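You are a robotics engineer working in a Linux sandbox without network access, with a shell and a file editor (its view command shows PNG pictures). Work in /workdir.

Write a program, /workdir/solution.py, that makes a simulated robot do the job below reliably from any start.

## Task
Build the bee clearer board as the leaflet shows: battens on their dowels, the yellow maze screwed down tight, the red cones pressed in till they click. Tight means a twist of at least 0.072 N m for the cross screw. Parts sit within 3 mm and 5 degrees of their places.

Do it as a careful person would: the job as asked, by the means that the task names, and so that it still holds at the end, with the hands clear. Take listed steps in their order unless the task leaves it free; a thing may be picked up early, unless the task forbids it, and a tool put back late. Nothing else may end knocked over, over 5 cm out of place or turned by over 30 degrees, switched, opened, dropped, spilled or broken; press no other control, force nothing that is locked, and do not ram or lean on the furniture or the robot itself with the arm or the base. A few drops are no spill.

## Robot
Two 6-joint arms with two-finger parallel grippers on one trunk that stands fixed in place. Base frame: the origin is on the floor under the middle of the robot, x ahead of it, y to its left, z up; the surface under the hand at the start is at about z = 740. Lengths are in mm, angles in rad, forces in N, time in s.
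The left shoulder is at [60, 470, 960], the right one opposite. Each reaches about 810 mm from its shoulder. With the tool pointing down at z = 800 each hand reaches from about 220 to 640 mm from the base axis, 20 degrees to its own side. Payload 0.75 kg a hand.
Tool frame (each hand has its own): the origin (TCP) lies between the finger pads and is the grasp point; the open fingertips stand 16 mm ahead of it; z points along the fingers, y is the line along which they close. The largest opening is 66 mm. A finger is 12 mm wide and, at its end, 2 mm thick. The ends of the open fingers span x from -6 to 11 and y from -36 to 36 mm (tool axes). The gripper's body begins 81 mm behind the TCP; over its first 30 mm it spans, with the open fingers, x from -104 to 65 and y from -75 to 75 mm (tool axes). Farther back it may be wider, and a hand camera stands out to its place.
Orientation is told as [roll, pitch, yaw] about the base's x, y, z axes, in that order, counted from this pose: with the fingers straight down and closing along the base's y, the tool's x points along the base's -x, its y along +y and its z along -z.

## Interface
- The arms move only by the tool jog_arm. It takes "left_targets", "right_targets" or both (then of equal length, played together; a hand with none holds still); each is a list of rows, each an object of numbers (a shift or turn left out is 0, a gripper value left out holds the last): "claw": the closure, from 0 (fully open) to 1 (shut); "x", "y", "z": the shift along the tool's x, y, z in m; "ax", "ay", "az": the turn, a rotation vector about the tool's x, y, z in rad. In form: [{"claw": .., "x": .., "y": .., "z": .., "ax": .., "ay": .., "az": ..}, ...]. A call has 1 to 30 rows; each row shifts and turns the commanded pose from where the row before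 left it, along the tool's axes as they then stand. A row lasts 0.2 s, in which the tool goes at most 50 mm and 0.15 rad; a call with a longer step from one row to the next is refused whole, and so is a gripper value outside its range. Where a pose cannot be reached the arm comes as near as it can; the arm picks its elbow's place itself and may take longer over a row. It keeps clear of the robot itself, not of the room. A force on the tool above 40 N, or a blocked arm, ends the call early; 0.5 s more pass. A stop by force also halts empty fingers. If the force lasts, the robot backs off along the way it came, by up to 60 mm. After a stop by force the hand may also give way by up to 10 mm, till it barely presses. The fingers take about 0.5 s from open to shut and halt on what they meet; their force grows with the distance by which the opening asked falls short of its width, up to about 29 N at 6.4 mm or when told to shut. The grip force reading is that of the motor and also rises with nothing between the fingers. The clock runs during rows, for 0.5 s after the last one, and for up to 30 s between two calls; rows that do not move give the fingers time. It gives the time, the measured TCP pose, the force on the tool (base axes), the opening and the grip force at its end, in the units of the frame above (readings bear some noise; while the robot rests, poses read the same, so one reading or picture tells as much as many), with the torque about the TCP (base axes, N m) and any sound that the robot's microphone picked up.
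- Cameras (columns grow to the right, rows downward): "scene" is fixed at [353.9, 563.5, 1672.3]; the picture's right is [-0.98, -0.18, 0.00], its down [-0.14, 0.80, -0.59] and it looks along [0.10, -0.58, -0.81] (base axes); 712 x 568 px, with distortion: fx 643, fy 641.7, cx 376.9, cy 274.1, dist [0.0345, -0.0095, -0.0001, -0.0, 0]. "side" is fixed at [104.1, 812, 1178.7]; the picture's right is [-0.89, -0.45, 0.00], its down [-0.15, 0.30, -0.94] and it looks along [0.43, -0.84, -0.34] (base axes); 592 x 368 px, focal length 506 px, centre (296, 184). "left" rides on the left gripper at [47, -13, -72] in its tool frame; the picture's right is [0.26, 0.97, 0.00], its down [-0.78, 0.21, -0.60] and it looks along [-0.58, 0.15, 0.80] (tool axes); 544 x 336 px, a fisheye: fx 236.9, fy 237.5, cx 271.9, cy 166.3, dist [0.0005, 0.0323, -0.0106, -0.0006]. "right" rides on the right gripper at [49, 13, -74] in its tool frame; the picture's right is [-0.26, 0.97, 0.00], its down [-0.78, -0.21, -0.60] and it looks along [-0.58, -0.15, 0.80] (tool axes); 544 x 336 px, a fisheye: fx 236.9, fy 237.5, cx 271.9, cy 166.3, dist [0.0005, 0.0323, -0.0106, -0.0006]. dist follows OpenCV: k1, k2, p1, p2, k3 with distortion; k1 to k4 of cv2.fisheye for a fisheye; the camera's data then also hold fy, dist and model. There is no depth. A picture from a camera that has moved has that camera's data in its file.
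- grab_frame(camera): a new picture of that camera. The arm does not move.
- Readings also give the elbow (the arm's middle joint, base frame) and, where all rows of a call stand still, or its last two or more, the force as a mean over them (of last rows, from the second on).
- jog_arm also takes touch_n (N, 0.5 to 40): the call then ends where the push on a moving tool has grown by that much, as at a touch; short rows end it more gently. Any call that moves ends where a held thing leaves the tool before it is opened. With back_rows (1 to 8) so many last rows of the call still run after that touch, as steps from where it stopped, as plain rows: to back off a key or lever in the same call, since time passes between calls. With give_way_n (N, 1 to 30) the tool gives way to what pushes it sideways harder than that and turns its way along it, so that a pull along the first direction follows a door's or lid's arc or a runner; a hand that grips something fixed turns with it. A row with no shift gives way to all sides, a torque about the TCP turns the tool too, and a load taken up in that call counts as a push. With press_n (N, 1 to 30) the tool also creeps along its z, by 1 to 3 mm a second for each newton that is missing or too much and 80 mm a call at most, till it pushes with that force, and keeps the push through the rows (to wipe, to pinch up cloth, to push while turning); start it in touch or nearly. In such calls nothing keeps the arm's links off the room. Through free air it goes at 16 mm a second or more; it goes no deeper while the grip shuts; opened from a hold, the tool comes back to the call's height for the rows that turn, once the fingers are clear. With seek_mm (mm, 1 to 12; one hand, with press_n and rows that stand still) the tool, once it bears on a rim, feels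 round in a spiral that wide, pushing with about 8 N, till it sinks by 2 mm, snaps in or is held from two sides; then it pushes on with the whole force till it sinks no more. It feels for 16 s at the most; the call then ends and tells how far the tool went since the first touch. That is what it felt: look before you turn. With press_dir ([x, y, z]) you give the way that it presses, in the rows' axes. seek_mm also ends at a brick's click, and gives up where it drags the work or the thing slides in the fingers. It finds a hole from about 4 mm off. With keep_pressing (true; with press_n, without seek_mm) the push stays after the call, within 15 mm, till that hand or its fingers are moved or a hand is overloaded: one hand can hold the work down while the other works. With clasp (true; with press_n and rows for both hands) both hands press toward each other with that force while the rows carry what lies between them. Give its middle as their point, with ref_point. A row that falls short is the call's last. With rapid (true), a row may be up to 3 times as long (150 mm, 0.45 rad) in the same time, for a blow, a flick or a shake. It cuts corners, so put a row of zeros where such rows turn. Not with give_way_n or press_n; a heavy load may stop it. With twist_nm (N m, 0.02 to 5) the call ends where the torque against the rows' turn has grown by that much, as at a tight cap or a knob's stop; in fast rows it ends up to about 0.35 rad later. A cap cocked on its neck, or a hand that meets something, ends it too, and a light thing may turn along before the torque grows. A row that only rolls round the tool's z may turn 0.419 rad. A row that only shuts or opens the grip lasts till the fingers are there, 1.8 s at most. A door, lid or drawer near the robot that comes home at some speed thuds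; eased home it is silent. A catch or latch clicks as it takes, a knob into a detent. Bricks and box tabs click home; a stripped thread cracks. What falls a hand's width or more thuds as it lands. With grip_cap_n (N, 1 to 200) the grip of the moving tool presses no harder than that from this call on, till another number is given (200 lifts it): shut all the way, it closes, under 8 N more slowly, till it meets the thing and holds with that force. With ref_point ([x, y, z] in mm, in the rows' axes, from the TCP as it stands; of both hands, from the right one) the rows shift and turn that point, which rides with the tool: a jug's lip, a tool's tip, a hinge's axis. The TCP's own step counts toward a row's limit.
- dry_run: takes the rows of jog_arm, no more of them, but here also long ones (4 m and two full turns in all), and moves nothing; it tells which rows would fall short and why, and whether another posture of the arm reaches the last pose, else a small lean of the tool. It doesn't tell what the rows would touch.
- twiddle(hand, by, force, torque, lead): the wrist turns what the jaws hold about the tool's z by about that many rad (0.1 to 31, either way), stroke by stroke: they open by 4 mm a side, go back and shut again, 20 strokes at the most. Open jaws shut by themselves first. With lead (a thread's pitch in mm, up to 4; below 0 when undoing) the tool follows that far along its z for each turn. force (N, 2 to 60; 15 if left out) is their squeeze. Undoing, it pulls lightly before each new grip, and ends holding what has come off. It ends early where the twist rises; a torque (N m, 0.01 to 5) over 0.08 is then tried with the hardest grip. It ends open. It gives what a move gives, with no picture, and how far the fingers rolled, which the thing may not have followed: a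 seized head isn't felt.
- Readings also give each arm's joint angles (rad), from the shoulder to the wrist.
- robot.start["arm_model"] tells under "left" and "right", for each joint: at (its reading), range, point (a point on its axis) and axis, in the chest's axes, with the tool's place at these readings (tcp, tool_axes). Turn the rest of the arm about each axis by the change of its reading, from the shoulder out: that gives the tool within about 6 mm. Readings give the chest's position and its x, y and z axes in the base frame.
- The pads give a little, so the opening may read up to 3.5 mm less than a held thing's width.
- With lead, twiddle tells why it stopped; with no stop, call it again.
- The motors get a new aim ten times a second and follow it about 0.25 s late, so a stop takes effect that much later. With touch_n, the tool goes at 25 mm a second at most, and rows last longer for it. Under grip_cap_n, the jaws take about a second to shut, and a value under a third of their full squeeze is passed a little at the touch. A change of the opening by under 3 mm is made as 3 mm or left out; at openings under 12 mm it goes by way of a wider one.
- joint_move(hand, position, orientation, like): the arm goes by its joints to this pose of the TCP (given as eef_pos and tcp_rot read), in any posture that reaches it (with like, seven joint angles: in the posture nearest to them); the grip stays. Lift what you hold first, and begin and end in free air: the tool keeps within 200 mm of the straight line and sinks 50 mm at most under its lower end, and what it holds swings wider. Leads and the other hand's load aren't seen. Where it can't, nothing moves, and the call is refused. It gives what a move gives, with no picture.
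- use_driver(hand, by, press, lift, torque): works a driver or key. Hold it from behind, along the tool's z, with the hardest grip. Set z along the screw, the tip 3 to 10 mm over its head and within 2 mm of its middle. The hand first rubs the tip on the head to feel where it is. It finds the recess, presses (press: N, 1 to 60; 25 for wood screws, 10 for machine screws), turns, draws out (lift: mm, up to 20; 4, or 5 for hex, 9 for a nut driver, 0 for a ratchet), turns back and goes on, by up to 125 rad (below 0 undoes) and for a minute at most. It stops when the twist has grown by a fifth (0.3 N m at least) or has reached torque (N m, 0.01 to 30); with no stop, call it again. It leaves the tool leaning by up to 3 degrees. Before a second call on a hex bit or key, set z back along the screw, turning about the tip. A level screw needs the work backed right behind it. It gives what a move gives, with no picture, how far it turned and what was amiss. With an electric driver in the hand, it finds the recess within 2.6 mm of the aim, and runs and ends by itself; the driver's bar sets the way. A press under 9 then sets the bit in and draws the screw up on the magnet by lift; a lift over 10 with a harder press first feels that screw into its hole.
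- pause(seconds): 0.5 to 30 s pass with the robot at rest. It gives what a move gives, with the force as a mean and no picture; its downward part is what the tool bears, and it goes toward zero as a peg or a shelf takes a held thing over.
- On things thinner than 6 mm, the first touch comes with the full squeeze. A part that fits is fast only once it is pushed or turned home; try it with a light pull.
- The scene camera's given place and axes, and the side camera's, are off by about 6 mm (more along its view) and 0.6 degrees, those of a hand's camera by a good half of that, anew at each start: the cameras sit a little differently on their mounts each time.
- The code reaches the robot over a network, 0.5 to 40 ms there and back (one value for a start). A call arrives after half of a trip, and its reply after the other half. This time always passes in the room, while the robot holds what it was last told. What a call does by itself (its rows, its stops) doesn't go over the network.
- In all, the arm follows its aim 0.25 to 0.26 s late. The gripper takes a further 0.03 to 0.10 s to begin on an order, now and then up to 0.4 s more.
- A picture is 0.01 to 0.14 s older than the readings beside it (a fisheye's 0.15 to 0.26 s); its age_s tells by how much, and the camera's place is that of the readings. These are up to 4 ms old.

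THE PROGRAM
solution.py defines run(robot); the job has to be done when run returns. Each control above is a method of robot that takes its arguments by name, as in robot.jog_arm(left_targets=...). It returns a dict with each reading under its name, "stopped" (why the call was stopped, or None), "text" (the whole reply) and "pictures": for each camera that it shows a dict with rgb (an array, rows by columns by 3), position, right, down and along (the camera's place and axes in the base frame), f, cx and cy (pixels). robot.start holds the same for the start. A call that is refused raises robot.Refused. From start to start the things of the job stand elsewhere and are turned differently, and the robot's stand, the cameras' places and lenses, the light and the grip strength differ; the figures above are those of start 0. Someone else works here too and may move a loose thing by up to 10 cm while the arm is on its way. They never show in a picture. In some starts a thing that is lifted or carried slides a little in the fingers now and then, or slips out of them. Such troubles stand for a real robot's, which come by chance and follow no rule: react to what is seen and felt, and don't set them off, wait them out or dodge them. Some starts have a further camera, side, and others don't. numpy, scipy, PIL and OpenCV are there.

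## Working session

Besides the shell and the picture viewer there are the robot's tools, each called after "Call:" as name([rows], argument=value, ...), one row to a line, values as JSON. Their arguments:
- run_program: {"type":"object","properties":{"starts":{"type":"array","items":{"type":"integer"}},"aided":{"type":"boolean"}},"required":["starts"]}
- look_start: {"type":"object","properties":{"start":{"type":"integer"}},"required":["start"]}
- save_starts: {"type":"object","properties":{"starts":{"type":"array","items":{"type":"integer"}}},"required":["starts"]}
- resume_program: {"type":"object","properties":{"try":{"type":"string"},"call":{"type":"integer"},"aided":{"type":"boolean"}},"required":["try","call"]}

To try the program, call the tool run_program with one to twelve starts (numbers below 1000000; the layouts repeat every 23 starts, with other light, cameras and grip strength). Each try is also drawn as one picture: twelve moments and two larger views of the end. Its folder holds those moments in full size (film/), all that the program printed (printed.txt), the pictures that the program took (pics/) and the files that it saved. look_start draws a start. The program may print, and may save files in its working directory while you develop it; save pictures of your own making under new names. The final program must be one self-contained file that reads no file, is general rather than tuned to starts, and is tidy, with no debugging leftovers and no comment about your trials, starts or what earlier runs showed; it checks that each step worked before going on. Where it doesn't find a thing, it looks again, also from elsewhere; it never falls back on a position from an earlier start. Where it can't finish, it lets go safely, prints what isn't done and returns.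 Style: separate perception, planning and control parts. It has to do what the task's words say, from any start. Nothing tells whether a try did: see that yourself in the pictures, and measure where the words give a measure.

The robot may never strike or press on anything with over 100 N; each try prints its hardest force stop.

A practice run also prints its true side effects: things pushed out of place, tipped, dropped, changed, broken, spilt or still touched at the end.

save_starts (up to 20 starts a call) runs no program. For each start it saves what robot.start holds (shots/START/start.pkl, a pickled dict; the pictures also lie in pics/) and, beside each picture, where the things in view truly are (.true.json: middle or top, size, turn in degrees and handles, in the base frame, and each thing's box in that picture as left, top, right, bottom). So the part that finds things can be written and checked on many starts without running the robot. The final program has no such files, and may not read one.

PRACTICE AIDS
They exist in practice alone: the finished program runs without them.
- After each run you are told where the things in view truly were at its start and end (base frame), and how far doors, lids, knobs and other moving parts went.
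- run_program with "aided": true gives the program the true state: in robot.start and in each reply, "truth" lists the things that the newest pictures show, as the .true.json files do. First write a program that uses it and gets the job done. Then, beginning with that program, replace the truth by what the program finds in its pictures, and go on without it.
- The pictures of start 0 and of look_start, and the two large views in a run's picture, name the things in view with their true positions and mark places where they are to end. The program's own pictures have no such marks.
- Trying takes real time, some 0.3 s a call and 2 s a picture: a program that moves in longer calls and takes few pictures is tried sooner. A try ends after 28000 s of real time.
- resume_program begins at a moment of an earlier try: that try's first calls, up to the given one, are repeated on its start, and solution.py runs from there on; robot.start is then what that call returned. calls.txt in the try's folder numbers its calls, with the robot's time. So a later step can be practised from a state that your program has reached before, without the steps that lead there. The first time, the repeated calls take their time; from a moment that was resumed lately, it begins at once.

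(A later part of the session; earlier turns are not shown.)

```bash
cd /workdir && wc -l src/* dev/*
```

```text
       17 src/00_head.py
      205 src/10_geometry.py
      328 src/20_shapes.py
      179 src/30_fit.py
      119 src/35_calib.py
      275 src/50_plan.py
      220 src/60_control.py
       72 src/65_sight.py
      229 src/70_hands.py
        0 dev/__pycache__
    11485 dev/cal0.pkl
    11899 dev/cal1.pkl
   138853 dev/cal_004_start0.pkl
   178629 dev/cal_004_start25.pkl
   155601 dev/cal_004_start9.pkl
       38 dev/ex.py
       19 dev/j1.py
       12 dev/k1.py
       56 dev/lib.py
        8 dev/o1.py
       27 dev/s1.py
       38 dev/s2.py
       11 dev/s3.py
       12 dev/s4.py
       15 dev/s5.py
       26 dev/simple.py
       10 dev/t1.py
       20 dev/t10.py
       57 dev/t11.py
       15 dev/t12.py
       18 dev/t13.py
       25 dev/t14.py
       22 dev/t2.py
       15 dev/t3.py
       15 dev/t4.py
       34 dev/t5.py
       41 dev/t6.py
       17 dev/t7.py
       32 dev/t8.py
        4 dev/t9.py
       93 dev/track0.py
       20 dev/util.py
   498811 totalwc: dev/__pycache__: Is a directory
```

```bash
cd /workdir && cat src/00_head* src/10_geometry* src/20_shapes*
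```

```text
"""Builds the bee clearer board with two soft arms and their hand cameras.

The leaflet's order is kept: long battens, short battens, maze, screws, cones.
The file has these parts: geometry and the parts' shapes, perception (fitting the shapes to
pictures), planning (reach, grips, free room), control (moving the arms) and the job itself.
Lengths are in mm and angles in rad.
"""
import collections
import functools
import itertools

import cv2
import numpy as np
from scipy import ndimage
from scipy.spatial.transform import Rotation


# ======================================================================================
# Geometry
# ======================================================================================

EX, EY, EZ = np.eye(3)
DOWN = np.diag([-1.0, 1.0, -1.0])          # the tool's axes with the fingers straight down
HANDS = ("left", "right")
deg = np.radians


def rot(vector):
    return cv2.Rodrigues(np.asarray(vector, float))[0]


def rotvec(matrix):
    return Rotation.from_matrix(matrix).as_rotvec()


def rot_y(angle):
    c, s = np.cos(angle), np.sin(angle)
    return np.array([[c, 0, s], [0, 1, 0], [-s, 0, c]])


def rot_z(angle):
    c, s = np.cos(angle), np.sin(angle)
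    return np.array([[c, -s, 0], [s, c, 0], [0, 0, 1]])


def pose(position=(0, 0, 0), axes=None):
    """A 4 x 4 pose from a position and a rotation matrix."""
    result = np.eye(4)
    result[:3, 3] = position
    if axes is not None:
        result[:3, :3] = axes
    return result


def flat_pose(x, y, z, yaw):
    return pose((x, y, z), rot_z(yaw))


def inverse(frame):
    return pose(-frame[:3, :3].T @ frame[:3, 3], frame[:3, :3].T)


def apply(frame, points):
    return np.asarray(points, float) @ frame[:3, :3].T + frame[:3, 3]


def shifted(frame, shift):
    return pose(frame[:3, 3] + shift, frame[:3, :3])


def nudged(frame, twist):
    """The frame shifted by twist[:3] and turned about its origin by twist[3:] (outer axes)."""
    return pose(frame[:3, 3] + twist[:3], rot(twist[3:]) @ frame[:3, :3])


def raised(frame, height):
    return shifted(frame, height * EZ)


def twist_between(start, end):
    return np.r_[end[:3, 3] - start[:3, 3], rotvec(end[:3, :3] @ start[:3, :3].T)]


def yaw_of(frame):
    return np.arctan2(frame[1, 0], frame[0, 0])


def heading_of(vector):
    return np.arctan2(vector[1], vector[0])


def tilt_of(frame):
    return np.arccos(np.clip(frame[2, 2], -1, 1))


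def circle(count):
    return np.arange(count) * 2 * np.pi / count


def wrap(angle, period=2 * np.pi):
    return (angle + period / 2) % period - period / 2


def norm(vectors):
    return np.linalg.norm(vectors, axis=-1)


def unit(vectors):
    return vectors / np.maximum(norm(vectors), 1e-9)[..., None]


def tool_axes(yaw, lean=0.0):
    """Fingers down, their tips swung by lean away from the camera's side, then turned by yaw."""
    return rot_z(yaw) @ rot_y(-lean) @ DOWN


class Kinematics:
    """One arm's chain: waist, shoulder, elbow and a three-joint wrist."""

    UPPER, FORE, HAND = np.array([60.0, 0.0, 300.0]), 300.0, 199.7
    TURNING = [0, 1, 3, 4, 5, 6]

    def __init__(self, model, chest):
        self.shoulder = np.array(model["point"][1]) + chest
        mirror = np.sign(model["axis"][0][2])
        self.signs = np.array([mirror, 1, 1, mirror, 1, mirror])
        ranges = np.sort(np.array(model["range"])[self.TURNING] * self.signs[:, None], axis=1)
        self.low, self.high = ranges.T

    def joints(self, reading):
        return np.array(reading)[self.TURNING] * self.signs

    def chain(self, q):
        """The tool's pose, and a point on each joint's axis with that axis."""
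        waist = rot_z(q[0])
        elbow = self.shoulder + waist @ rot_y(q[1]) @ self.UPPER
        fore = waist @ rot_y(q[1] + q[2])
        wrist = elbow + self.FORE * fore[:, 2]
        rolled = fore @ rot_z(q[3])
        axes = rolled @ rot_y(q[4]) @ rot_z(q[5])
        points = np.array([self.shoulder, self.shoulder, elbow, wrist, wrist, wrist])
        directions = np.array([EZ, waist[:, 1], waist[:, 1], fore[:, 2], rolled[:, 1], axes[:, 2]])
        return pose(wrist + self.HAND * axes[:, 2], axes), points, directions

    def forward(self, q):
        return self.chain(q)[0]

    def jacobian(self, q):
        tool, points, directions = self.chain(q)
        return np.hstack([np.cross(directions, tool[:3, 3] - points), directions]).T

    def postures(self, tools):
        """The joint angles for tool poses, and how far each puts the wrist from the shoulder."""
        wrist = tools[..., :3, 3] - self.HAND * tools[..., :3, 2] - self.shoulder
        upper, span = norm(self.UPPER), norm(wrist)
        bend = np.arccos(np.clip((span ** 2 - upper ** 2 - self.FORE ** 2) / (2 * upper * self.FORE), -1, 1))
        kink = np.arctan2(self.UPPER[0], self.UPPER[2])
        waist = np.arctan2(wrist[..., 1], wrist[..., 0])
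        lift = (np.arctan2(norm(wrist[..., :2]), wrist[..., 2]) - kink
                - np.arctan2(self.FORE * np.sin(bend), upper + self.FORE * np.cos(bend)))
        fore = Rotation.from_euler("ZY", np.stack([waist, lift + bend + kink], -1).reshape(-1, 2))
        rest = fore.inv().as_matrix().reshape(*waist.shape, 3, 3) @ tools[..., :3, :3]
        return np.stack([waist, lift, bend + kink, np.arctan2(rest[..., 1, 2], rest[..., 0, 2]),
                         np.arccos(np.clip(rest[..., 2, 2], -1, 1)),
                         np.arctan2(rest[..., 2, 1], -rest[..., 2, 0])], -1), span


class Lens:
    """Maps between a camera's own axes and its pixels."""

    def __init__(self, picture):
        self.focal = np.array([picture["f"], picture.get("fy", picture["f"])], float)
        self.centre = np.array([picture["cx"], picture["cy"]], float)
        self.dist = np.array(picture.get("dist", np.zeros(5)), float)
        self.fisheye = picture.get("model") == "fisheye"
        self.size = np.array(picture["rgb"].shape[1::-1])

    def _fisheye_radius(self, angle):
        k, a2 = self.dist, angle * angle
        return angle * (1 + a2 * (k[0] + a2 * (k[1] + a2 * (k[2] + a2 * k[3]))))

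    def _distort(self, xy):
        k, (x, y) = self.dist, np.moveaxis(xy, -1, 0)
        r2 = np.minimum(x * x + y * y, 1.5)
        radial = 1 + r2 * (k[0] + r2 * (k[1] + r2 * k[4]))
        return np.stack([x * radial + 2 * k[2] * x * y + k[3] * (r2 + 2 * x * x),
                         y * radial + k[2] * (r2 + 2 * y * y) + 2 * k[3] * x * y], -1)

    def project(self, points):
        if self.fisheye:
            off_axis = np.maximum(norm(points[..., :2]), 1e-9)
            angle = np.minimum(np.arctan2(off_axis, points[..., 2]), 1.5)
            xy = points[..., :2] * (self._fisheye_radius(angle) / off_axis)[..., None]
        else:
            xy = self._distort(points[..., :2] / np.maximum(points[..., 2:], 1.0))
        return xy * self.focal + self.centre

    def rays(self, pixels):
        target = (np.asarray(pixels, float) - self.centre) / self.focal
        if self.fisheye:
            radius = angle = norm(target)
            for _ in range(8):
                angle = angle + radius - self._fisheye_radius(angle)
            return np.concatenate([unit(target) * np.sin(angle)[..., None],
                                   np.cos(angle)[..., None]], -1)
        xy = target
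        for _ in range(8):
            xy = xy + target - self._distort(xy)
        return unit(np.concatenate([xy, np.ones_like(xy[..., :1])], -1))


def told_camera_pose(picture):
    axes = np.array([picture["right"], picture["down"], picture["along"]], float).T
    u, _, vt = np.linalg.svd(axes)
    return pose(picture["position"], u @ vt)


def told_tool_pose(reply, hand):
    turn = Rotation.from_euler("xyz", reply[hand + "_tcp_rot"]).as_matrix()
    return pose(reply[hand + "_eef_pos"], turn @ DOWN)


# ======================================================================================
# The parts' shapes
# ======================================================================================
# A shape gives the edges that an eye sees as rows of (point, span, outward direction, tone) in
# its own axes, and blocks that tell what it hides.
# A tone weighs red, green and blue so that the part is higher than what lies outside the edge.

TABLE = 740.0
PALE = np.array([0.35, 0.25, 0.4])
DARK = -PALE
ORANGE = np.array([0.9, -0.35, -0.9])
LIT = np.array([0.9, 0.0, -0.9])
BROWN = np.array([1.0, 0.0, -1.5])
YELLOW = np.array([0.5, 0.5, -0.9])
STEEL = np.array([-0.6, -0.6, 0.5])
RED = np.array([0.9, -0.9, 0.0])


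def line(start, end, outward, tone, step=3.0, weight=1.0):
    start, end = np.array(start, float), np.array(end, float)
    count = max(int(norm(end - start) / step), 2)
    edges = np.empty((count, 4, 3))
    edges[:, 0] = start + (np.arange(count)[:, None] + 0.5) / count * (end - start)
    edges[:, 1:] = weight * (end - start) / count, outward, tone
    return edges


def ring(centre, radius, side, tone, count=20, weight=1.0):
    """A level circle: side is 1 round a disc and -1 round a hole."""
    angles = circle(count)
    radial = np.stack([np.cos(angles), np.sin(angles), 0 * angles], 1)
    spans = np.cross(EZ, radial) * weight * 2 * np.pi * radius / count
    return np.stack([centre + radius * radial, spans, side * radial, np.tile(tone, (count, 1))], 1)


def wall(start, end, bottom, top, eye, tone, step=3.0, shaded=True):
    """The edges of an upright face whose outside is on the right of the way from start to end.

    A face that is turned to the eye shows its foot, and also its brow if it is shaded.
    """
    outward = np.cross(unit(np.array([*end, 0.0]) - (*start, 0)), EZ)
    facing = (eye - (*start, 0)) @ outward > 0
    heights = (top,) if not facing else (bottom, top) if shaded else (bottom,)
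    return np.concatenate([line((*start, z), (*end, z), outward, tone, step, 1 / len(heights))
                           for z in heights])


def sides(corners):
    return zip(corners, corners[1:] + corners[:1])


def rectangle(half_length, half_width):
    return [(half_length, -half_width), (half_length, half_width),
            (-half_length, half_width), (-half_length, -half_width)]


def blocked(eye, points, blocks, margin):
    """Which points are hidden from the eye by blocks that are grown by margin."""
    sight = points - eye
    sight[np.abs(sight) < 1e-9] = 1e-9
    low = (blocks[:, None, 0] - margin - eye) / sight
    high = (blocks[:, None, 1] + margin - eye) / sight
    enter, leave = np.minimum(low, high).max(-1), np.maximum(low, high).min(-1)
    return ((enter < leave) & (enter < 1) & (leave > 0)).any(0)


def moved_edges(frame, edges):
    result = edges.copy()
    result[:, :3] = edges[:, :3] @ frame[:3, :3].T
    result[:, 0] += frame[:3, 3]
    return result


def turned_silhouette(sections, eye, tone, step=2.0, foot=(0, 0, 0)):
    """The silhouette of a turned body, made of sections (z0, radius0, z1, radius1)."""
    eye = eye - foot
    towards, distance = unit(eye * [1, 1, 0]), max(norm(eye[:2]), 1e-6)
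    pieces = []
    for z0, r0, z1, r1 in sections:
        slope = (r1 - r0) / (z1 - z0)
        grazing = (r0 + slope * (eye[2] - z0)) / distance
        for side in (1, -1) if abs(grazing) < 1 else ():
            radial = rot_z(side * np.arccos(grazing)) @ towards
            pieces.append(line(r0 * radial + z0 * EZ, r1 * radial + z1 * EZ,
                               radial - slope * EZ, tone, step))
        for z, radius in ((z0, r0), (z1, r1)):
            rim = ring(z * EZ, radius, 1, tone, int(max(12, 2 * np.pi * radius / step)))
            rim[:, 2] = unit(np.cross(rim[:, 1], rim[:, 0] - eye))
            centre = (z0 + z1) / 2 * EZ
            rim[:, 2] *= np.sign(np.sum(rim[:, 2] * (rim[:, 0] - centre), 1))[:, None]
            pieces.append(rim)
    edges = np.concatenate(pieces)
    sight = edges[:, 0] + 0.3 * unit(edges[:, 2]) - eye
    rise, clear = np.where(np.abs(sight[:, 2]) < 1e-6, 1e-6, sight[:, 2]), True
    for z0, r0, z1, r1 in sections:
        first, last = np.clip(np.sort([(z0 - eye[2]) / rise, (z1 - eye[2]) / rise], axis=0), 0.5, 1.5)
        along = eye + np.linspace(first, last, 30)[..., None] * sight
        inside = norm(along[..., :2]) < r0 + (r1 - r0) / (z1 - z0) * (along[..., 2] - z0)
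        clear &= ~(inside.any(0) & (last > first))
    return moved_edges(pose(foot), edges[clear])


def turned_blocks(sections):
    return np.array([[(-r, -r, z0), (r, r, z1)] for z0, r0, z1, r1 in sections
                     for r in [0.45 * (r0 + r1)]])


class Board:
    """Origin in the middle of the top face, x along the length."""

    name = "board"
    HALF, THICK = np.array([260.0, 105.0]), 9.0
    DOWEL, DOWEL_HEIGHT = np.array([250.0, 95.0]), 17.0
    PEG, PEG_HEIGHT, INSERT = 42.0, 7.0, 70.0
    CONE_HOLES = [(x, y) for x in (170.0, -170.0) for y in (38.0, -38.0)]

    def __init__(self):
        self.dowels = [np.array([sx * self.DOWEL[0], sy * self.DOWEL[1], 0])
                       for sx in (1, -1) for sy in (1, -1)]
        self.pegs = [side * self.PEG * EX for side in (1, -1)]
        self.flat = np.concatenate(
            [wall(a, b, 0, 0, np.zeros(3), PALE, 4) for a, b in sides(rectangle(*self.HALF))]
            + [ring(np.zeros(3), 14.0, -1, PALE)]
            + [ring(np.array([x, y, 0]), 13.0, -1, PALE) for x, y in self.CONE_HOLES]
            + [ring(side * self.INSERT * EX, 5.0, 1, -EZ, 12) for side in (1, -1)])
        self.blocks = np.array(
            [[(*-self.HALF, -self.THICK), (*self.HALF, 0)]]
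            + [[at - (3, 3, 0), at + (3, 3, self.DOWEL_HEIGHT)] for at in self.dowels]
            + [[at - (2.5, 2.5, 0), at + (2.5, 2.5, self.PEG_HEIGHT)] for at in self.pegs])

    def edges(self, eye):
        return self.flat[~blocked(eye, self.flat[:, 0], self.blocks[1:], 0.5)]


class Batten:
    """Origin in the middle of the underside, x along the length; each end is halved."""

    WIDTH, HEIGHT, LAP, HOLE = 20.0, 18.0, 20.4, 3.2
    GRIPPED = (14, 22)

    def __init__(self, name, length, laps_below):
        self.name, self.half, self.pitch = name, length / 2, length / 2 - 10
        self.shoulder, w, h = self.half - self.LAP, self.WIDTH / 2, self.HEIGHT
        self.lap = (0, h / 2) if laps_below else (h / 2, h)
        self.holes = np.array([(side * self.pitch, 0, self.lap[0]) for side in (1, -1)])
        self.blocks = np.array([[(-self.shoulder, -w, 0), (self.shoulder, w, h)],
                                [(self.shoulder, -w, self.lap[0]), (self.half, w, self.lap[1])],
                                [(-self.half, -w, self.lap[0]), (-self.shoulder, w, self.lap[1])]])

    def _one_half(self, eye):
        w, s, e = self.WIDTH / 2, self.shoulder, self.half
        lap = [(s, -w), (e, -w), (e, w), (s, w)]
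        return np.concatenate(
            [wall(a, b, *self.lap, eye, ORANGE, 2, shaded=False) for a, b in zip(lap, lap[1:])]
            + [wall(a, b, 0, self.HEIGHT, eye, ORANGE, 4, shaded=False)
               for a, b in (((0, -w), (s, -w)), ((s, w), (0, w)))]
            + [ring(np.array([self.pitch, 0, self.lap[1]]), self.HOLE, -1, LIT, 14)])

    def edges(self, eye):
        turn = pose(axes=rot_z(np.pi))
        edges = np.concatenate([self._one_half(eye), moved_edges(turn, self._one_half(apply(turn, eye)))])
        return edges[~blocked(eye, edges[:, 0], self.blocks, -0.3)]


class Maze:
    """Origin in the middle of the underside, x along the length."""

    name = "maze"
    HEIGHT, PEG_HOLE, SCREW_HOLE = 10.0, 2.5, 2.45
    GRIPPED = (50, 58)
    CORNERS = [(82, -9), (82, 9), (18, 28), (-18, 28), (-82, 9), (-82, -9), (-18, -28), (18, -28)]

    def __init__(self):
        self.holes = np.array([side * Board.PEG * EX for side in (1, -1)])
        self.rings = [ring(np.array([side * x, 0, self.HEIGHT]), radius, -1, YELLOW, 12, 2)
                      for side in (1, -1)
                      for x, radius in ((Board.PEG, self.PEG_HOLE), (Board.INSERT, self.SCREW_HOLE))]
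        self.blocks = np.array([[(-x, -y, 0), (x, y, self.HEIGHT)]
                                for x, y in ((82, 12), (68, 17), (50, 23), (30, 28))], float)

    def edges(self, eye):
        return np.concatenate([wall(a, b, 0, self.HEIGHT, eye, YELLOW) for a, b in sides(self.CORNERS)]
                              + self.rings)


class Cone:
    """Origin in the middle of the flange's underside, z towards the tip."""

    name = "cone"
    COLLAR, FLANGE, BAND, TIP = 6.2, 2.0, 13.3, 45.8
    LYING_TILT, LYING_HEIGHT = deg(106.5), 17.0
    SECTIONS = [(-COLLAR, 12.4, 0, 12.4), (0, 17.9, FLANGE, 17.9), (FLANGE, 14.7, BAND, 14.1),
                (BAND, 14.0, 30, 9.2), (30, 9.2, TIP, 4.7)]
    GRIPPED = (22, 38)
    blocks, holes = turned_blocks(SECTIONS), np.array([-COLLAR * EZ])

    def edges(self, eye):
        return turned_silhouette(self.SECTIONS, eye, RED)


class Screw:
    """Origin in the middle of the head's underside, z up."""

    name = "screw"
    LENGTH, HEAD, HEAD_RADIUS, PITCH = 16.0, 4.0, 4.3, 0.8
    SECTIONS = [(-LENGTH, 1.8, 0.8 - LENGTH, 2.3), (0.8 - LENGTH, 2.3, 0, 2.3),
                (0, HEAD_RADIUS, 3.0, HEAD_RADIUS), (3.0, HEAD_RADIUS, HEAD, 3.5)]
    GRIPPED = (5.5, 10)
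    blocks, holes = turned_blocks(SECTIONS[1:]), np.array([-LENGTH * EZ])

    def edges(self, eye):
        return turned_silhouette(self.SECTIONS, eye, STEEL, 0.8)


class ScrewBlock:
    """The block that the screws stand in. Origin in the middle of its underside."""

    name = "screw block"
    HALF, HEIGHT = (42.0, 13.0), 12.0
    SCREWS = [np.array([x, 0, 20.0]) for x in (22.0, -22.0)]
    blocks = np.array([[(-42, -13, 0), (42, 13, HEIGHT)]]
                      + [[at - (4, 4, 8), at + (4, 4, 4)] for at in SCREWS])

    def edges(self, eye):
        edges = np.concatenate([wall(a, b, 0, self.HEIGHT, eye, BROWN, 2.5)
                                for a, b in sides(rectangle(*self.HALF))])
        return edges[~blocked(eye, edges[:, 0], self.blocks[1:], 1.0)]


class Fingers:
    """The two fingers in the tool's axes; a finger's y counts from its pad."""

    TIP, PAD_MIDDLE, WIDEST = 16.0, 2.7, 66.0
    PAD = np.array([PAD_MIDDLE, 0, 10])
    LINES = [((8.68, 3.03, 14), (18.42, 23.3, -34), (1, 0.5, 0.3), 1.8),
             ((-3.26, 0.53, 11), (-23.31, 5.99, -45), (-1, -0.3, 0.3), 2.0),
             ((2, 0, 16), (7.5, 0, 16), (0, -0.3, 1), 0.7)]
    # Convex pieces, each between two rectangles (z, least x, most x, least y, most y).
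    PIECES = [((16, -2.5, 8.4, 0, 2.4), (-38, -21, 19.3, 4, 25)),
              ((-38, -21, 20, 4, 25), (-48, -25, 27, 5, 27)),
              ((-48, -25, 27, 5, 27), (-58, -25, 27, 5, 26)),
              ((-58, -25, 24, 5, 26), (-80, -25, 23, 5, 25))]

    def __init__(self, opening):
        self.opening = opening

    def _on_both(self, points):
        points = np.asarray(points, float) + (0, self.opening / 2, 0)
        return [points, points * (1, -1, 1)]

    def edges(self, eye):
        return np.concatenate([
            line(*ends, np.multiply(outward, (1, side, 1)), DARK, step)
            for start, end, outward, step in self.LINES
            for ends, side in zip(self._on_both([start, end]), (1, -1))])

    def hulls(self, layers=5):
        """Points that span each convex piece of each finger."""
        return [hull for low, high in self.PIECES for hull in self._on_both(
            [(x, y, z) for z, x0, x1, y0, y1 in np.linspace(low, high, layers)
             for x in np.linspace(x0, x1, 3) for y in (y0, y1)])]


BOARD, MAZE, CONE, SCREW, BLOCK = Board(), Maze(), Cone(), Screw(), ScrewBlock()
LONG = Batten("long batten", 520.0, laps_below=True)
SHORT = Batten("short batten", 210.0, laps_below=False)


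class Lump:
    """Something that is only to be kept clear of."""

    name = "obstacle"

    def __init__(self, low, high):
        self.blocks = np.array([[low, high]], float)


class Part:
    """A thing and where it is thought to be. It may ride on a carrier: the board or a hand."""

    def __init__(self, shape, frame):
        self.shape, self.local, self.carrier = shape, frame, None
        self.seat = None                    # its place on the board, once it is fitted there

    @property
    def frame(self):
        return self.local if self.carrier is None else self.carrier.frame @ self.local

    @frame.setter
    def frame(self, frame):
        self.local = frame if self.carrier is None else inverse(self.carrier.frame) @ frame

    def ride(self, carrier):
        frame, self.carrier = self.frame, carrier
        self.frame = frame


def hidden(eye, points, parts):
    """Which points the parts hide from the eye, or touch; the board only hides."""
    result = np.zeros(len(points), bool)
    for part in parts:
        local = inverse(part.frame)
        result |= blocked(apply(local, eye), apply(local, points), part.shape.blocks,
                          -0.9 if part.shape is BOARD else 0.9)
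    return result


class Assembly:
    """The board with the parts that are fitted to it, as one shape."""

    def __init__(self, fitted):
        self.pieces = [Part(BOARD, pose())] + [Part(part.shape, part.local) for part in fitted]

    def edges(self, eye):
        visible = []
        for piece in self.pieces:
            if piece.shape not in (CONE, SCREW):
                edges = moved_edges(piece.frame, piece.shape.edges(apply(inverse(piece.frame), eye)))
                others = [other for other in self.pieces if other is not piece]
                visible.append(edges[~hidden(eye, edges[:, 0], others)])
        return np.concatenate(visible)


def squared_up(shape, frame):
    """The pose, with a tilted cone spun about its axis till its y is level."""
    if shape is not CONE or tilt_of(frame) < 0.15:
        return frame
    return pose(frame[:3, 3], rot_z(heading_of(frame[:3, 2])) @ rot_y(tilt_of(frame)))
```

```bash
cd /workdir && cat src/30_fit* src/35_calib*
```

```text
# ======================================================================================
# Perception: fitting shapes to pictures
# ======================================================================================

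def spread(across, height, tilt, turn):
    """The covariance of a twist, from its standard deviations."""
    return np.diag(np.square([across, across, height, tilt, tilt, turn]))


def carried(origin, point):
    """The matrix that retells a twist about origin as a twist about point."""
    matrix = np.eye(6)
    matrix[:3, 3:] = np.cross(np.eye(3), point - origin).T
    return matrix


class View:
    """A picture with its lens, its camera's pose and the pixels that show the room."""

    IMAGE_CIRCLE = 1.1

    def __init__(self, picture, camera):
        self.rgb = picture["rgb"].astype(np.float32)
        self.lens, self.camera = Lens(picture), camera
        self.usable = np.zeros(self.rgb.shape[:2], np.uint8)
        self.usable[3:-3, 3:-3] = 1
        if self.lens.fisheye:
            rows, columns = np.indices(self.usable.shape)
            radius = np.hypot(columns - self.lens.centre[0], rows - self.lens.centre[1])
            self.usable[radius > self.IMAGE_CIRCLE * self.lens.focal[0]] = 0

    @property
    def eye(self):
        return self.camera[:3, 3]

    def project(self, points):
        return self.lens.project((points - self.eye) @ self.camera[:3, :3])

    def sees(self, points):
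        pixels = np.rint(self.project(points)).astype(int)
        columns, rows = np.moveaxis(np.clip(pixels, 0, self.lens.size - 1), -1, 0)
        return (self.usable[rows, columns] > 0) & ((points - self.eye) @ self.camera[:3, 2] > 5)

    def sample(self, pixels):
        pixels = pixels.astype(np.float32)
        return cv2.remap(self.rgb, pixels[..., 0], pixels[..., 1], cv2.INTER_LINEAR,
                         borderMode=cv2.BORDER_REPLICATE)

    def hide_fingers(self, tool, opening):
        for hull in Fingers(opening).hulls():
            pixels = cv2.convexHull(np.rint(self.project(apply(tool, hull))).astype(np.int32))
            cv2.fillConvexPoly(self.usable, pixels, 0)
            cv2.polylines(self.usable, [pixels], True, 0, 4)


class Fit:
    """A shape's pose in one view, its covariance, and how much of the shape was found.

    The support is the share of the expected edges that were found; weakest is that share among
    the edges that fix the level direction which is supported least.
    """

    def __init__(self, frame, covariance, search=None, on_edge=None):
        self.frame, self.covariance = frame, covariance
        self.found = self.support = self.weakest = 0.0
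        if search is not None:
            self.found = search.worth[on_edge].sum()
            self.support = self.found / max(search.worth.sum(), 1)
            level = unit(search.jacobian[:, :2]) * np.sqrt(search.worth)[:, None]
            got, expected = level[on_edge].T @ level[on_edge], level.T @ level + 0.5 * np.eye(2)
            self.weakest = np.linalg.eigvals(np.linalg.solve(expected, got)).real.min()

    def good(self, support=0.65, found=30):
        return self.support >= support and self.found >= found


class EdgeSearch:
    """The tone's drops across each visible edge of a shape, within a reach in pixels."""

    LEAST_DROP, EDGE_NOISE = 9.0, 0.55

    def __init__(self, view, shape, frame, others):
        edges = moved_edges(frame, shape.edges(apply(inverse(frame), view.eye)))
        points = edges[:, 0]
        keep = view.sees(points)
        keep[keep] = ~hidden(view.eye, points[keep], others)
        edges, points = edges[keep], points[keep]
        pixels = view.project(points)
        along = (view.project(points + 0.1 * edges[:, 1]) - pixels) / 0.1
        normals = unit(along)[:, ::-1] * (1, -1)
        outward = np.sum(normals * (view.project(points + 0.3 * edges[:, 2]) - pixels), 1)
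        normals *= np.sign(outward)[:, None]
        gradient = np.stack([np.sum(normals * (view.project(points + 0.1 * axis) - pixels), 1) / 0.1
                             for axis in np.eye(3)], 1)
        self.view, self.pixels, self.normals, self.tones = view, pixels, normals, edges[:, 3]
        self.jacobian = np.hstack([gradient, np.cross(points - frame[:3, 3], gradient)])
        # Samples that crowd into the same pixels must not count as independent.
        self.worth = np.minimum(norm(along) / 4, 1.5)

    def uncertainty(self, covariance):
        """How far, in pixels, most edges may lie from where they are expected."""
        variances = np.sum(self.jacobian @ covariance * self.jacobian, 1)
        return np.sqrt(np.percentile(variances, 85))

    def scan(self, reach):
        steps = np.arange(-reach - 1, reach + 1.01, 0.5)
        across = self.pixels[:, None] + steps[:, None] * self.normals[:, None]
        sideways = self.normals[:, None, ::-1] * (1, -1)
        colours = sum(self.view.sample(across + side * sideways) for side in (-0.8, 0, 0.8)) / 3
        tone = np.einsum("nsc,nc->ns", colours, self.tones)
        self.drops = np.maximum(tone[:, :-4] + tone[:, 1:-3] - tone[:, 3:-1] - tone[:, 4:], 0) / 2
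        self.steps = steps[2:-2]

    def best_guess(self, mean, covariance, blur, rng):
        """The twist that lays most edges on drops, by drawing and narrowing."""
        scores = ndimage.gaussian_filter1d(np.tanh(self.drops / 40), 2 * blur, axis=1)
        scores *= self.worth[:, None]
        scores[:, [0, -1]] = 0
        rows = np.arange(0, len(scores), 1 + len(scores) // 150)
        floor = 1e-4 * covariance
        for _ in range(4):
            twists = rng.multivariate_normal(mean, covariance, 700, check_valid="ignore")
            index = np.rint((twists @ self.jacobian[rows].T - self.steps[0]) * 2).astype(int)
            total = scores[rows, np.clip(index, 0, len(self.steps) - 1)].sum(1)
            best = twists[np.argsort(-total)[:25]]
            mean, covariance = best.mean(0), 1.3 * np.cov(best.T) + floor
        return mean

    def match(self, twist, slack):
        """For each edge the offset of the likeliest drop, and its weight."""
        drops, expected = self.drops, self.jacobian @ twist
        peaks = (drops >= np.roll(drops, 1, 1)) & (drops >= np.roll(drops, -1, 1))
        nearness = np.exp(-0.125 * ((self.steps - expected[:, None]) / slack) ** 2)
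        index = np.clip((drops * peaks * nearness).argmax(1), 1, len(self.steps) - 2)
        before, peak, after = (drops[np.arange(len(index)), index + k] for k in (-1, 0, 1))
        bend = np.minimum(before - 2 * peak + after, -1e-6)
        offsets = self.steps[index] + 0.5 * np.clip(0.5 * (before - after) / bend, -1, 1)
        weights = (peak > self.LEAST_DROP) / (1 + ((offsets - expected) / slack) ** 2) ** 2
        return offsets, weights * self.worth


def fit_shape(view, shape, start, prior, others=(), seed=0):
    """Moves a shape from its start pose, within the prior covariance, onto the view's edges."""
    rng, information = np.random.default_rng(seed), np.linalg.inv(prior)
    frame, doubt, reach, rounds_at_finest = start, prior, None, 0
    while rounds_at_finest < 2:
        search = EdgeSearch(view, shape, frame, others)
        if len(search.pixels) < 6:
            return Fit(start, prior)
        reach = min(2.5 * search.uncertainty(prior), 40) if reach is None else reach / 2.2
        reach = max(np.ceil(reach), 3)
        rounds_at_finest += reach == 3
        search.scan(reach)
        so_far, twist = twist_between(start, frame), np.zeros(6)
        if reach > 4:
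            twist = search.best_guess(twist, doubt, reach / 8, rng)
        for slack in (reach / 6 + 0.5, reach / 12 + 0.6, 0.8, 0.8):
            offsets, weights = search.match(twist, slack)
            weighted = search.jacobian.T * weights / search.EDGE_NOISE ** 2
            covariance = np.linalg.inv(information + weighted @ search.jacobian)
            twist = covariance @ (weighted @ offsets - information @ so_far)
        frame, doubt = nudged(frame, twist), doubt / 5 + covariance
    offsets, weights = search.match(twist, 1.0)
    on_edge = weights > 0.25 * search.worth
    fit = Fit(frame, covariance, search, on_edge)
    fit.search, fit.on_edge, fit.offsets = search, on_edge, offsets - search.jacobian @ twist  # DEV
    return fit


def best_fit(view, shape, starts, prior, others=()):
    """The best of the fits from several start poses."""
    fits = []
    for seed, start in enumerate(starts):
        fits.append(fit_shape(view, shape, start, prior, others, seed))
        if fits[-1].good(0.9):
            break
    return max(fits, key=lambda fit: fit.support ** 2 * np.sqrt(fit.found))


# ======================================================================================
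# Perception: where the hands truly are
# ======================================================================================

def find_camera_mount(picture, told_tool, opening):
    """The hand camera's pose in the tool's axes, from the fingers' outline."""
    told = inverse(told_tool) @ told_camera_pose(picture)
    view = View(picture, told)
    view.rgb = 255 * (view.rgb / 255) ** 0.8
    lever = carried(view.eye, np.zeros(3))
    prior = lever @ spread(3.5, 4.5, 0.005, 0.005) @ lever.T
    fit = best_fit(view, Fingers(opening), [pose()] * 6, prior)
    return inverse(fit.frame) @ told, fit


class ArmModel:
    """The true tool pose from the joint readings, with the errors that calibration finds."""

    MIDDLE = np.array([0, 0.5, 1.3, 0, 1.2, 0])
    STRAIGHT = np.arctan2(Kinematics.UPPER[0], Kinematics.UPPER[2])     # the outstretched elbow
    # Joint offsets, joint gains, base shift and tilt, link lengths, flange shift and turn.
    DEVIATIONS = np.array([0.025, 0.025, 0.025, 0.045, 0.045, 0.03] + [0.008] * 6 + [4, 4, 5, 0.008, 0.008]
                          + [1.5, 1.5] + [0.7, 0.7, 1.0, 0.003, 0.003, 0.003])

    def __init__(self, kinematics):
        self.kinematics, self.mount = kinematics, None
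        self.errors = np.zeros(len(self.DEVIATIONS))

    def _base_and_flange(self):
        e, shoulder = self.errors, self.kinematics.shoulder
        return (pose(shoulder + e[12:15], rot([e[15], e[16], 0])) @ pose(-shoulder),
                pose(e[19:22], rot(e[22:25])))

    def tool(self, q):
        e, (base, flange) = self.errors, self._base_and_flange()
        tool, points, _ = self.kinematics.chain(q + e[:6] + e[6:12] * (q - self.MIDDLE))
        tool[:3, 3] += e[17:19] @ unit(np.diff(points[1:4], axis=0))
        return base @ tool @ flange

    def postures(self, tools):
        """Roughly the readings for tool poses, and how far each stretches the arm."""
        base, flange = self._base_and_flange()
        q, span = self.kinematics.postures(inverse(base) @ tools @ inverse(flange))
        return q - self.errors[:6], span - self.errors[17:19].sum()

    def sensitivity(self, q):
        """How the tool's twist depends on the errors."""
        tool, points, _ = self.kinematics.chain(q + self.errors[:6])
        jacobian = self.kinematics.jacobian(q + self.errors[:6])
        lengths = np.vstack([unit(np.diff(points[1:4], axis=0)).T, np.zeros((3, 2))])
        return np.hstack([jacobian, jacobian * (q - self.MIDDLE),
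                          carried(self.kinematics.shoulder, tool[:3, 3])[:, :5], lengths,
                          np.kron(np.eye(2), tool[:3, :3])])

    def joints_for(self, tool):
        """The readings at which the tool truly has this pose, or None."""
        q = self.postures(tool)[0]
        q[2] = max(q[2], self.STRAIGHT + 0.15)
        scale = np.array([1, 1, 1, 200, 200, 200])
        for _ in range(8):
            miss = twist_between(self.tool(q), tool) * scale
            if norm(miss) < 0.03:
                break
            jacobian = self.kinematics.jacobian(q + self.errors[:6]) * scale[:, None]
            q = q + np.linalg.solve(jacobian.T @ jacobian + 4 * np.eye(6), jacobian.T @ miss)
        within = np.all(q > self.kinematics.low + 0.03) and np.all(q < self.kinematics.high - 0.03)
        return q if within and q[2] > self.STRAIGHT + 0.06 and norm(miss) < 2 else None


class Calibration:
    """A Kalman filter over both arms' errors and the board's place, fed by views of the board."""

    UNEXPLAINED = spread(0.35, 0.45, 0.002, 0.0015)
    PLANAR = np.eye(6)[:, [0, 1, 5]]

    def __init__(self, models, board):
        self.models, self.board = models, board
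        deviations = np.r_[ArmModel.DEVIATIONS, ArmModel.DEVIATIONS, 0, 0, 0]
        self.covariance = np.diag(deviations ** 2)

    def _errors_of(self, hand):
        size = len(ArmModel.DEVIATIONS)
        return slice(HANDS.index(hand) * size, (HANDS.index(hand) + 1) * size)

    def board_may_have_moved(self, distance, turn):
        self.covariance[-3:, -3:] += np.diag(np.square([distance, distance, turn]))

    def _effect(self, hand, q, point):
        """How a thing at this point seems to move with the state, and what no state explains."""
        lever = carried(self.models[hand].tool(q)[:3, 3], point)
        effect = np.zeros((6, len(self.covariance)))
        effect[:, self._errors_of(hand)] = -lever @ self.models[hand].sensitivity(q)
        return effect, lever @ self.UNEXPLAINED @ lever.T

    def doubt(self, hand, q, point):
        """The covariance that the hand's own uncertainty adds to a thing seen at this point."""
        effect, unexplained = self._effect(hand, q, point)
        return effect @ self.covariance @ effect.T + unexplained

    def see_board(self, hand, q, view, shape, others):
        """Fits the board and learns from it. The fit tells where this hand will meet the board."""
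        effect, unexplained = self._effect(hand, q, self.board.frame[:3, 3])
        effect[:, -3:] = self.PLANAR
        expected = effect @ self.covariance @ effect.T
        prior = 1.01 * expected + unexplained
        fit = best_fit(view, shape, [self.board.frame] * 3, prior, others)
        if not fit.good():
            return fit
        gain = self.covariance @ effect.T @ np.linalg.inv(prior)
        change = gain @ twist_between(self.board.frame, fit.frame)
        self.covariance -= gain @ (prior - fit.covariance) @ gain.T
        for name, model in self.models.items():
            model.errors += change[self._errors_of(name)]
        self.board.frame = nudged(self.board.frame, self.PLANAR @ change[-3:])
        camera = self.models[hand].tool(q) @ self.models[hand].mount
        fit.frame, view.camera = camera @ inverse(view.camera) @ fit.frame, camera
        return fit
```

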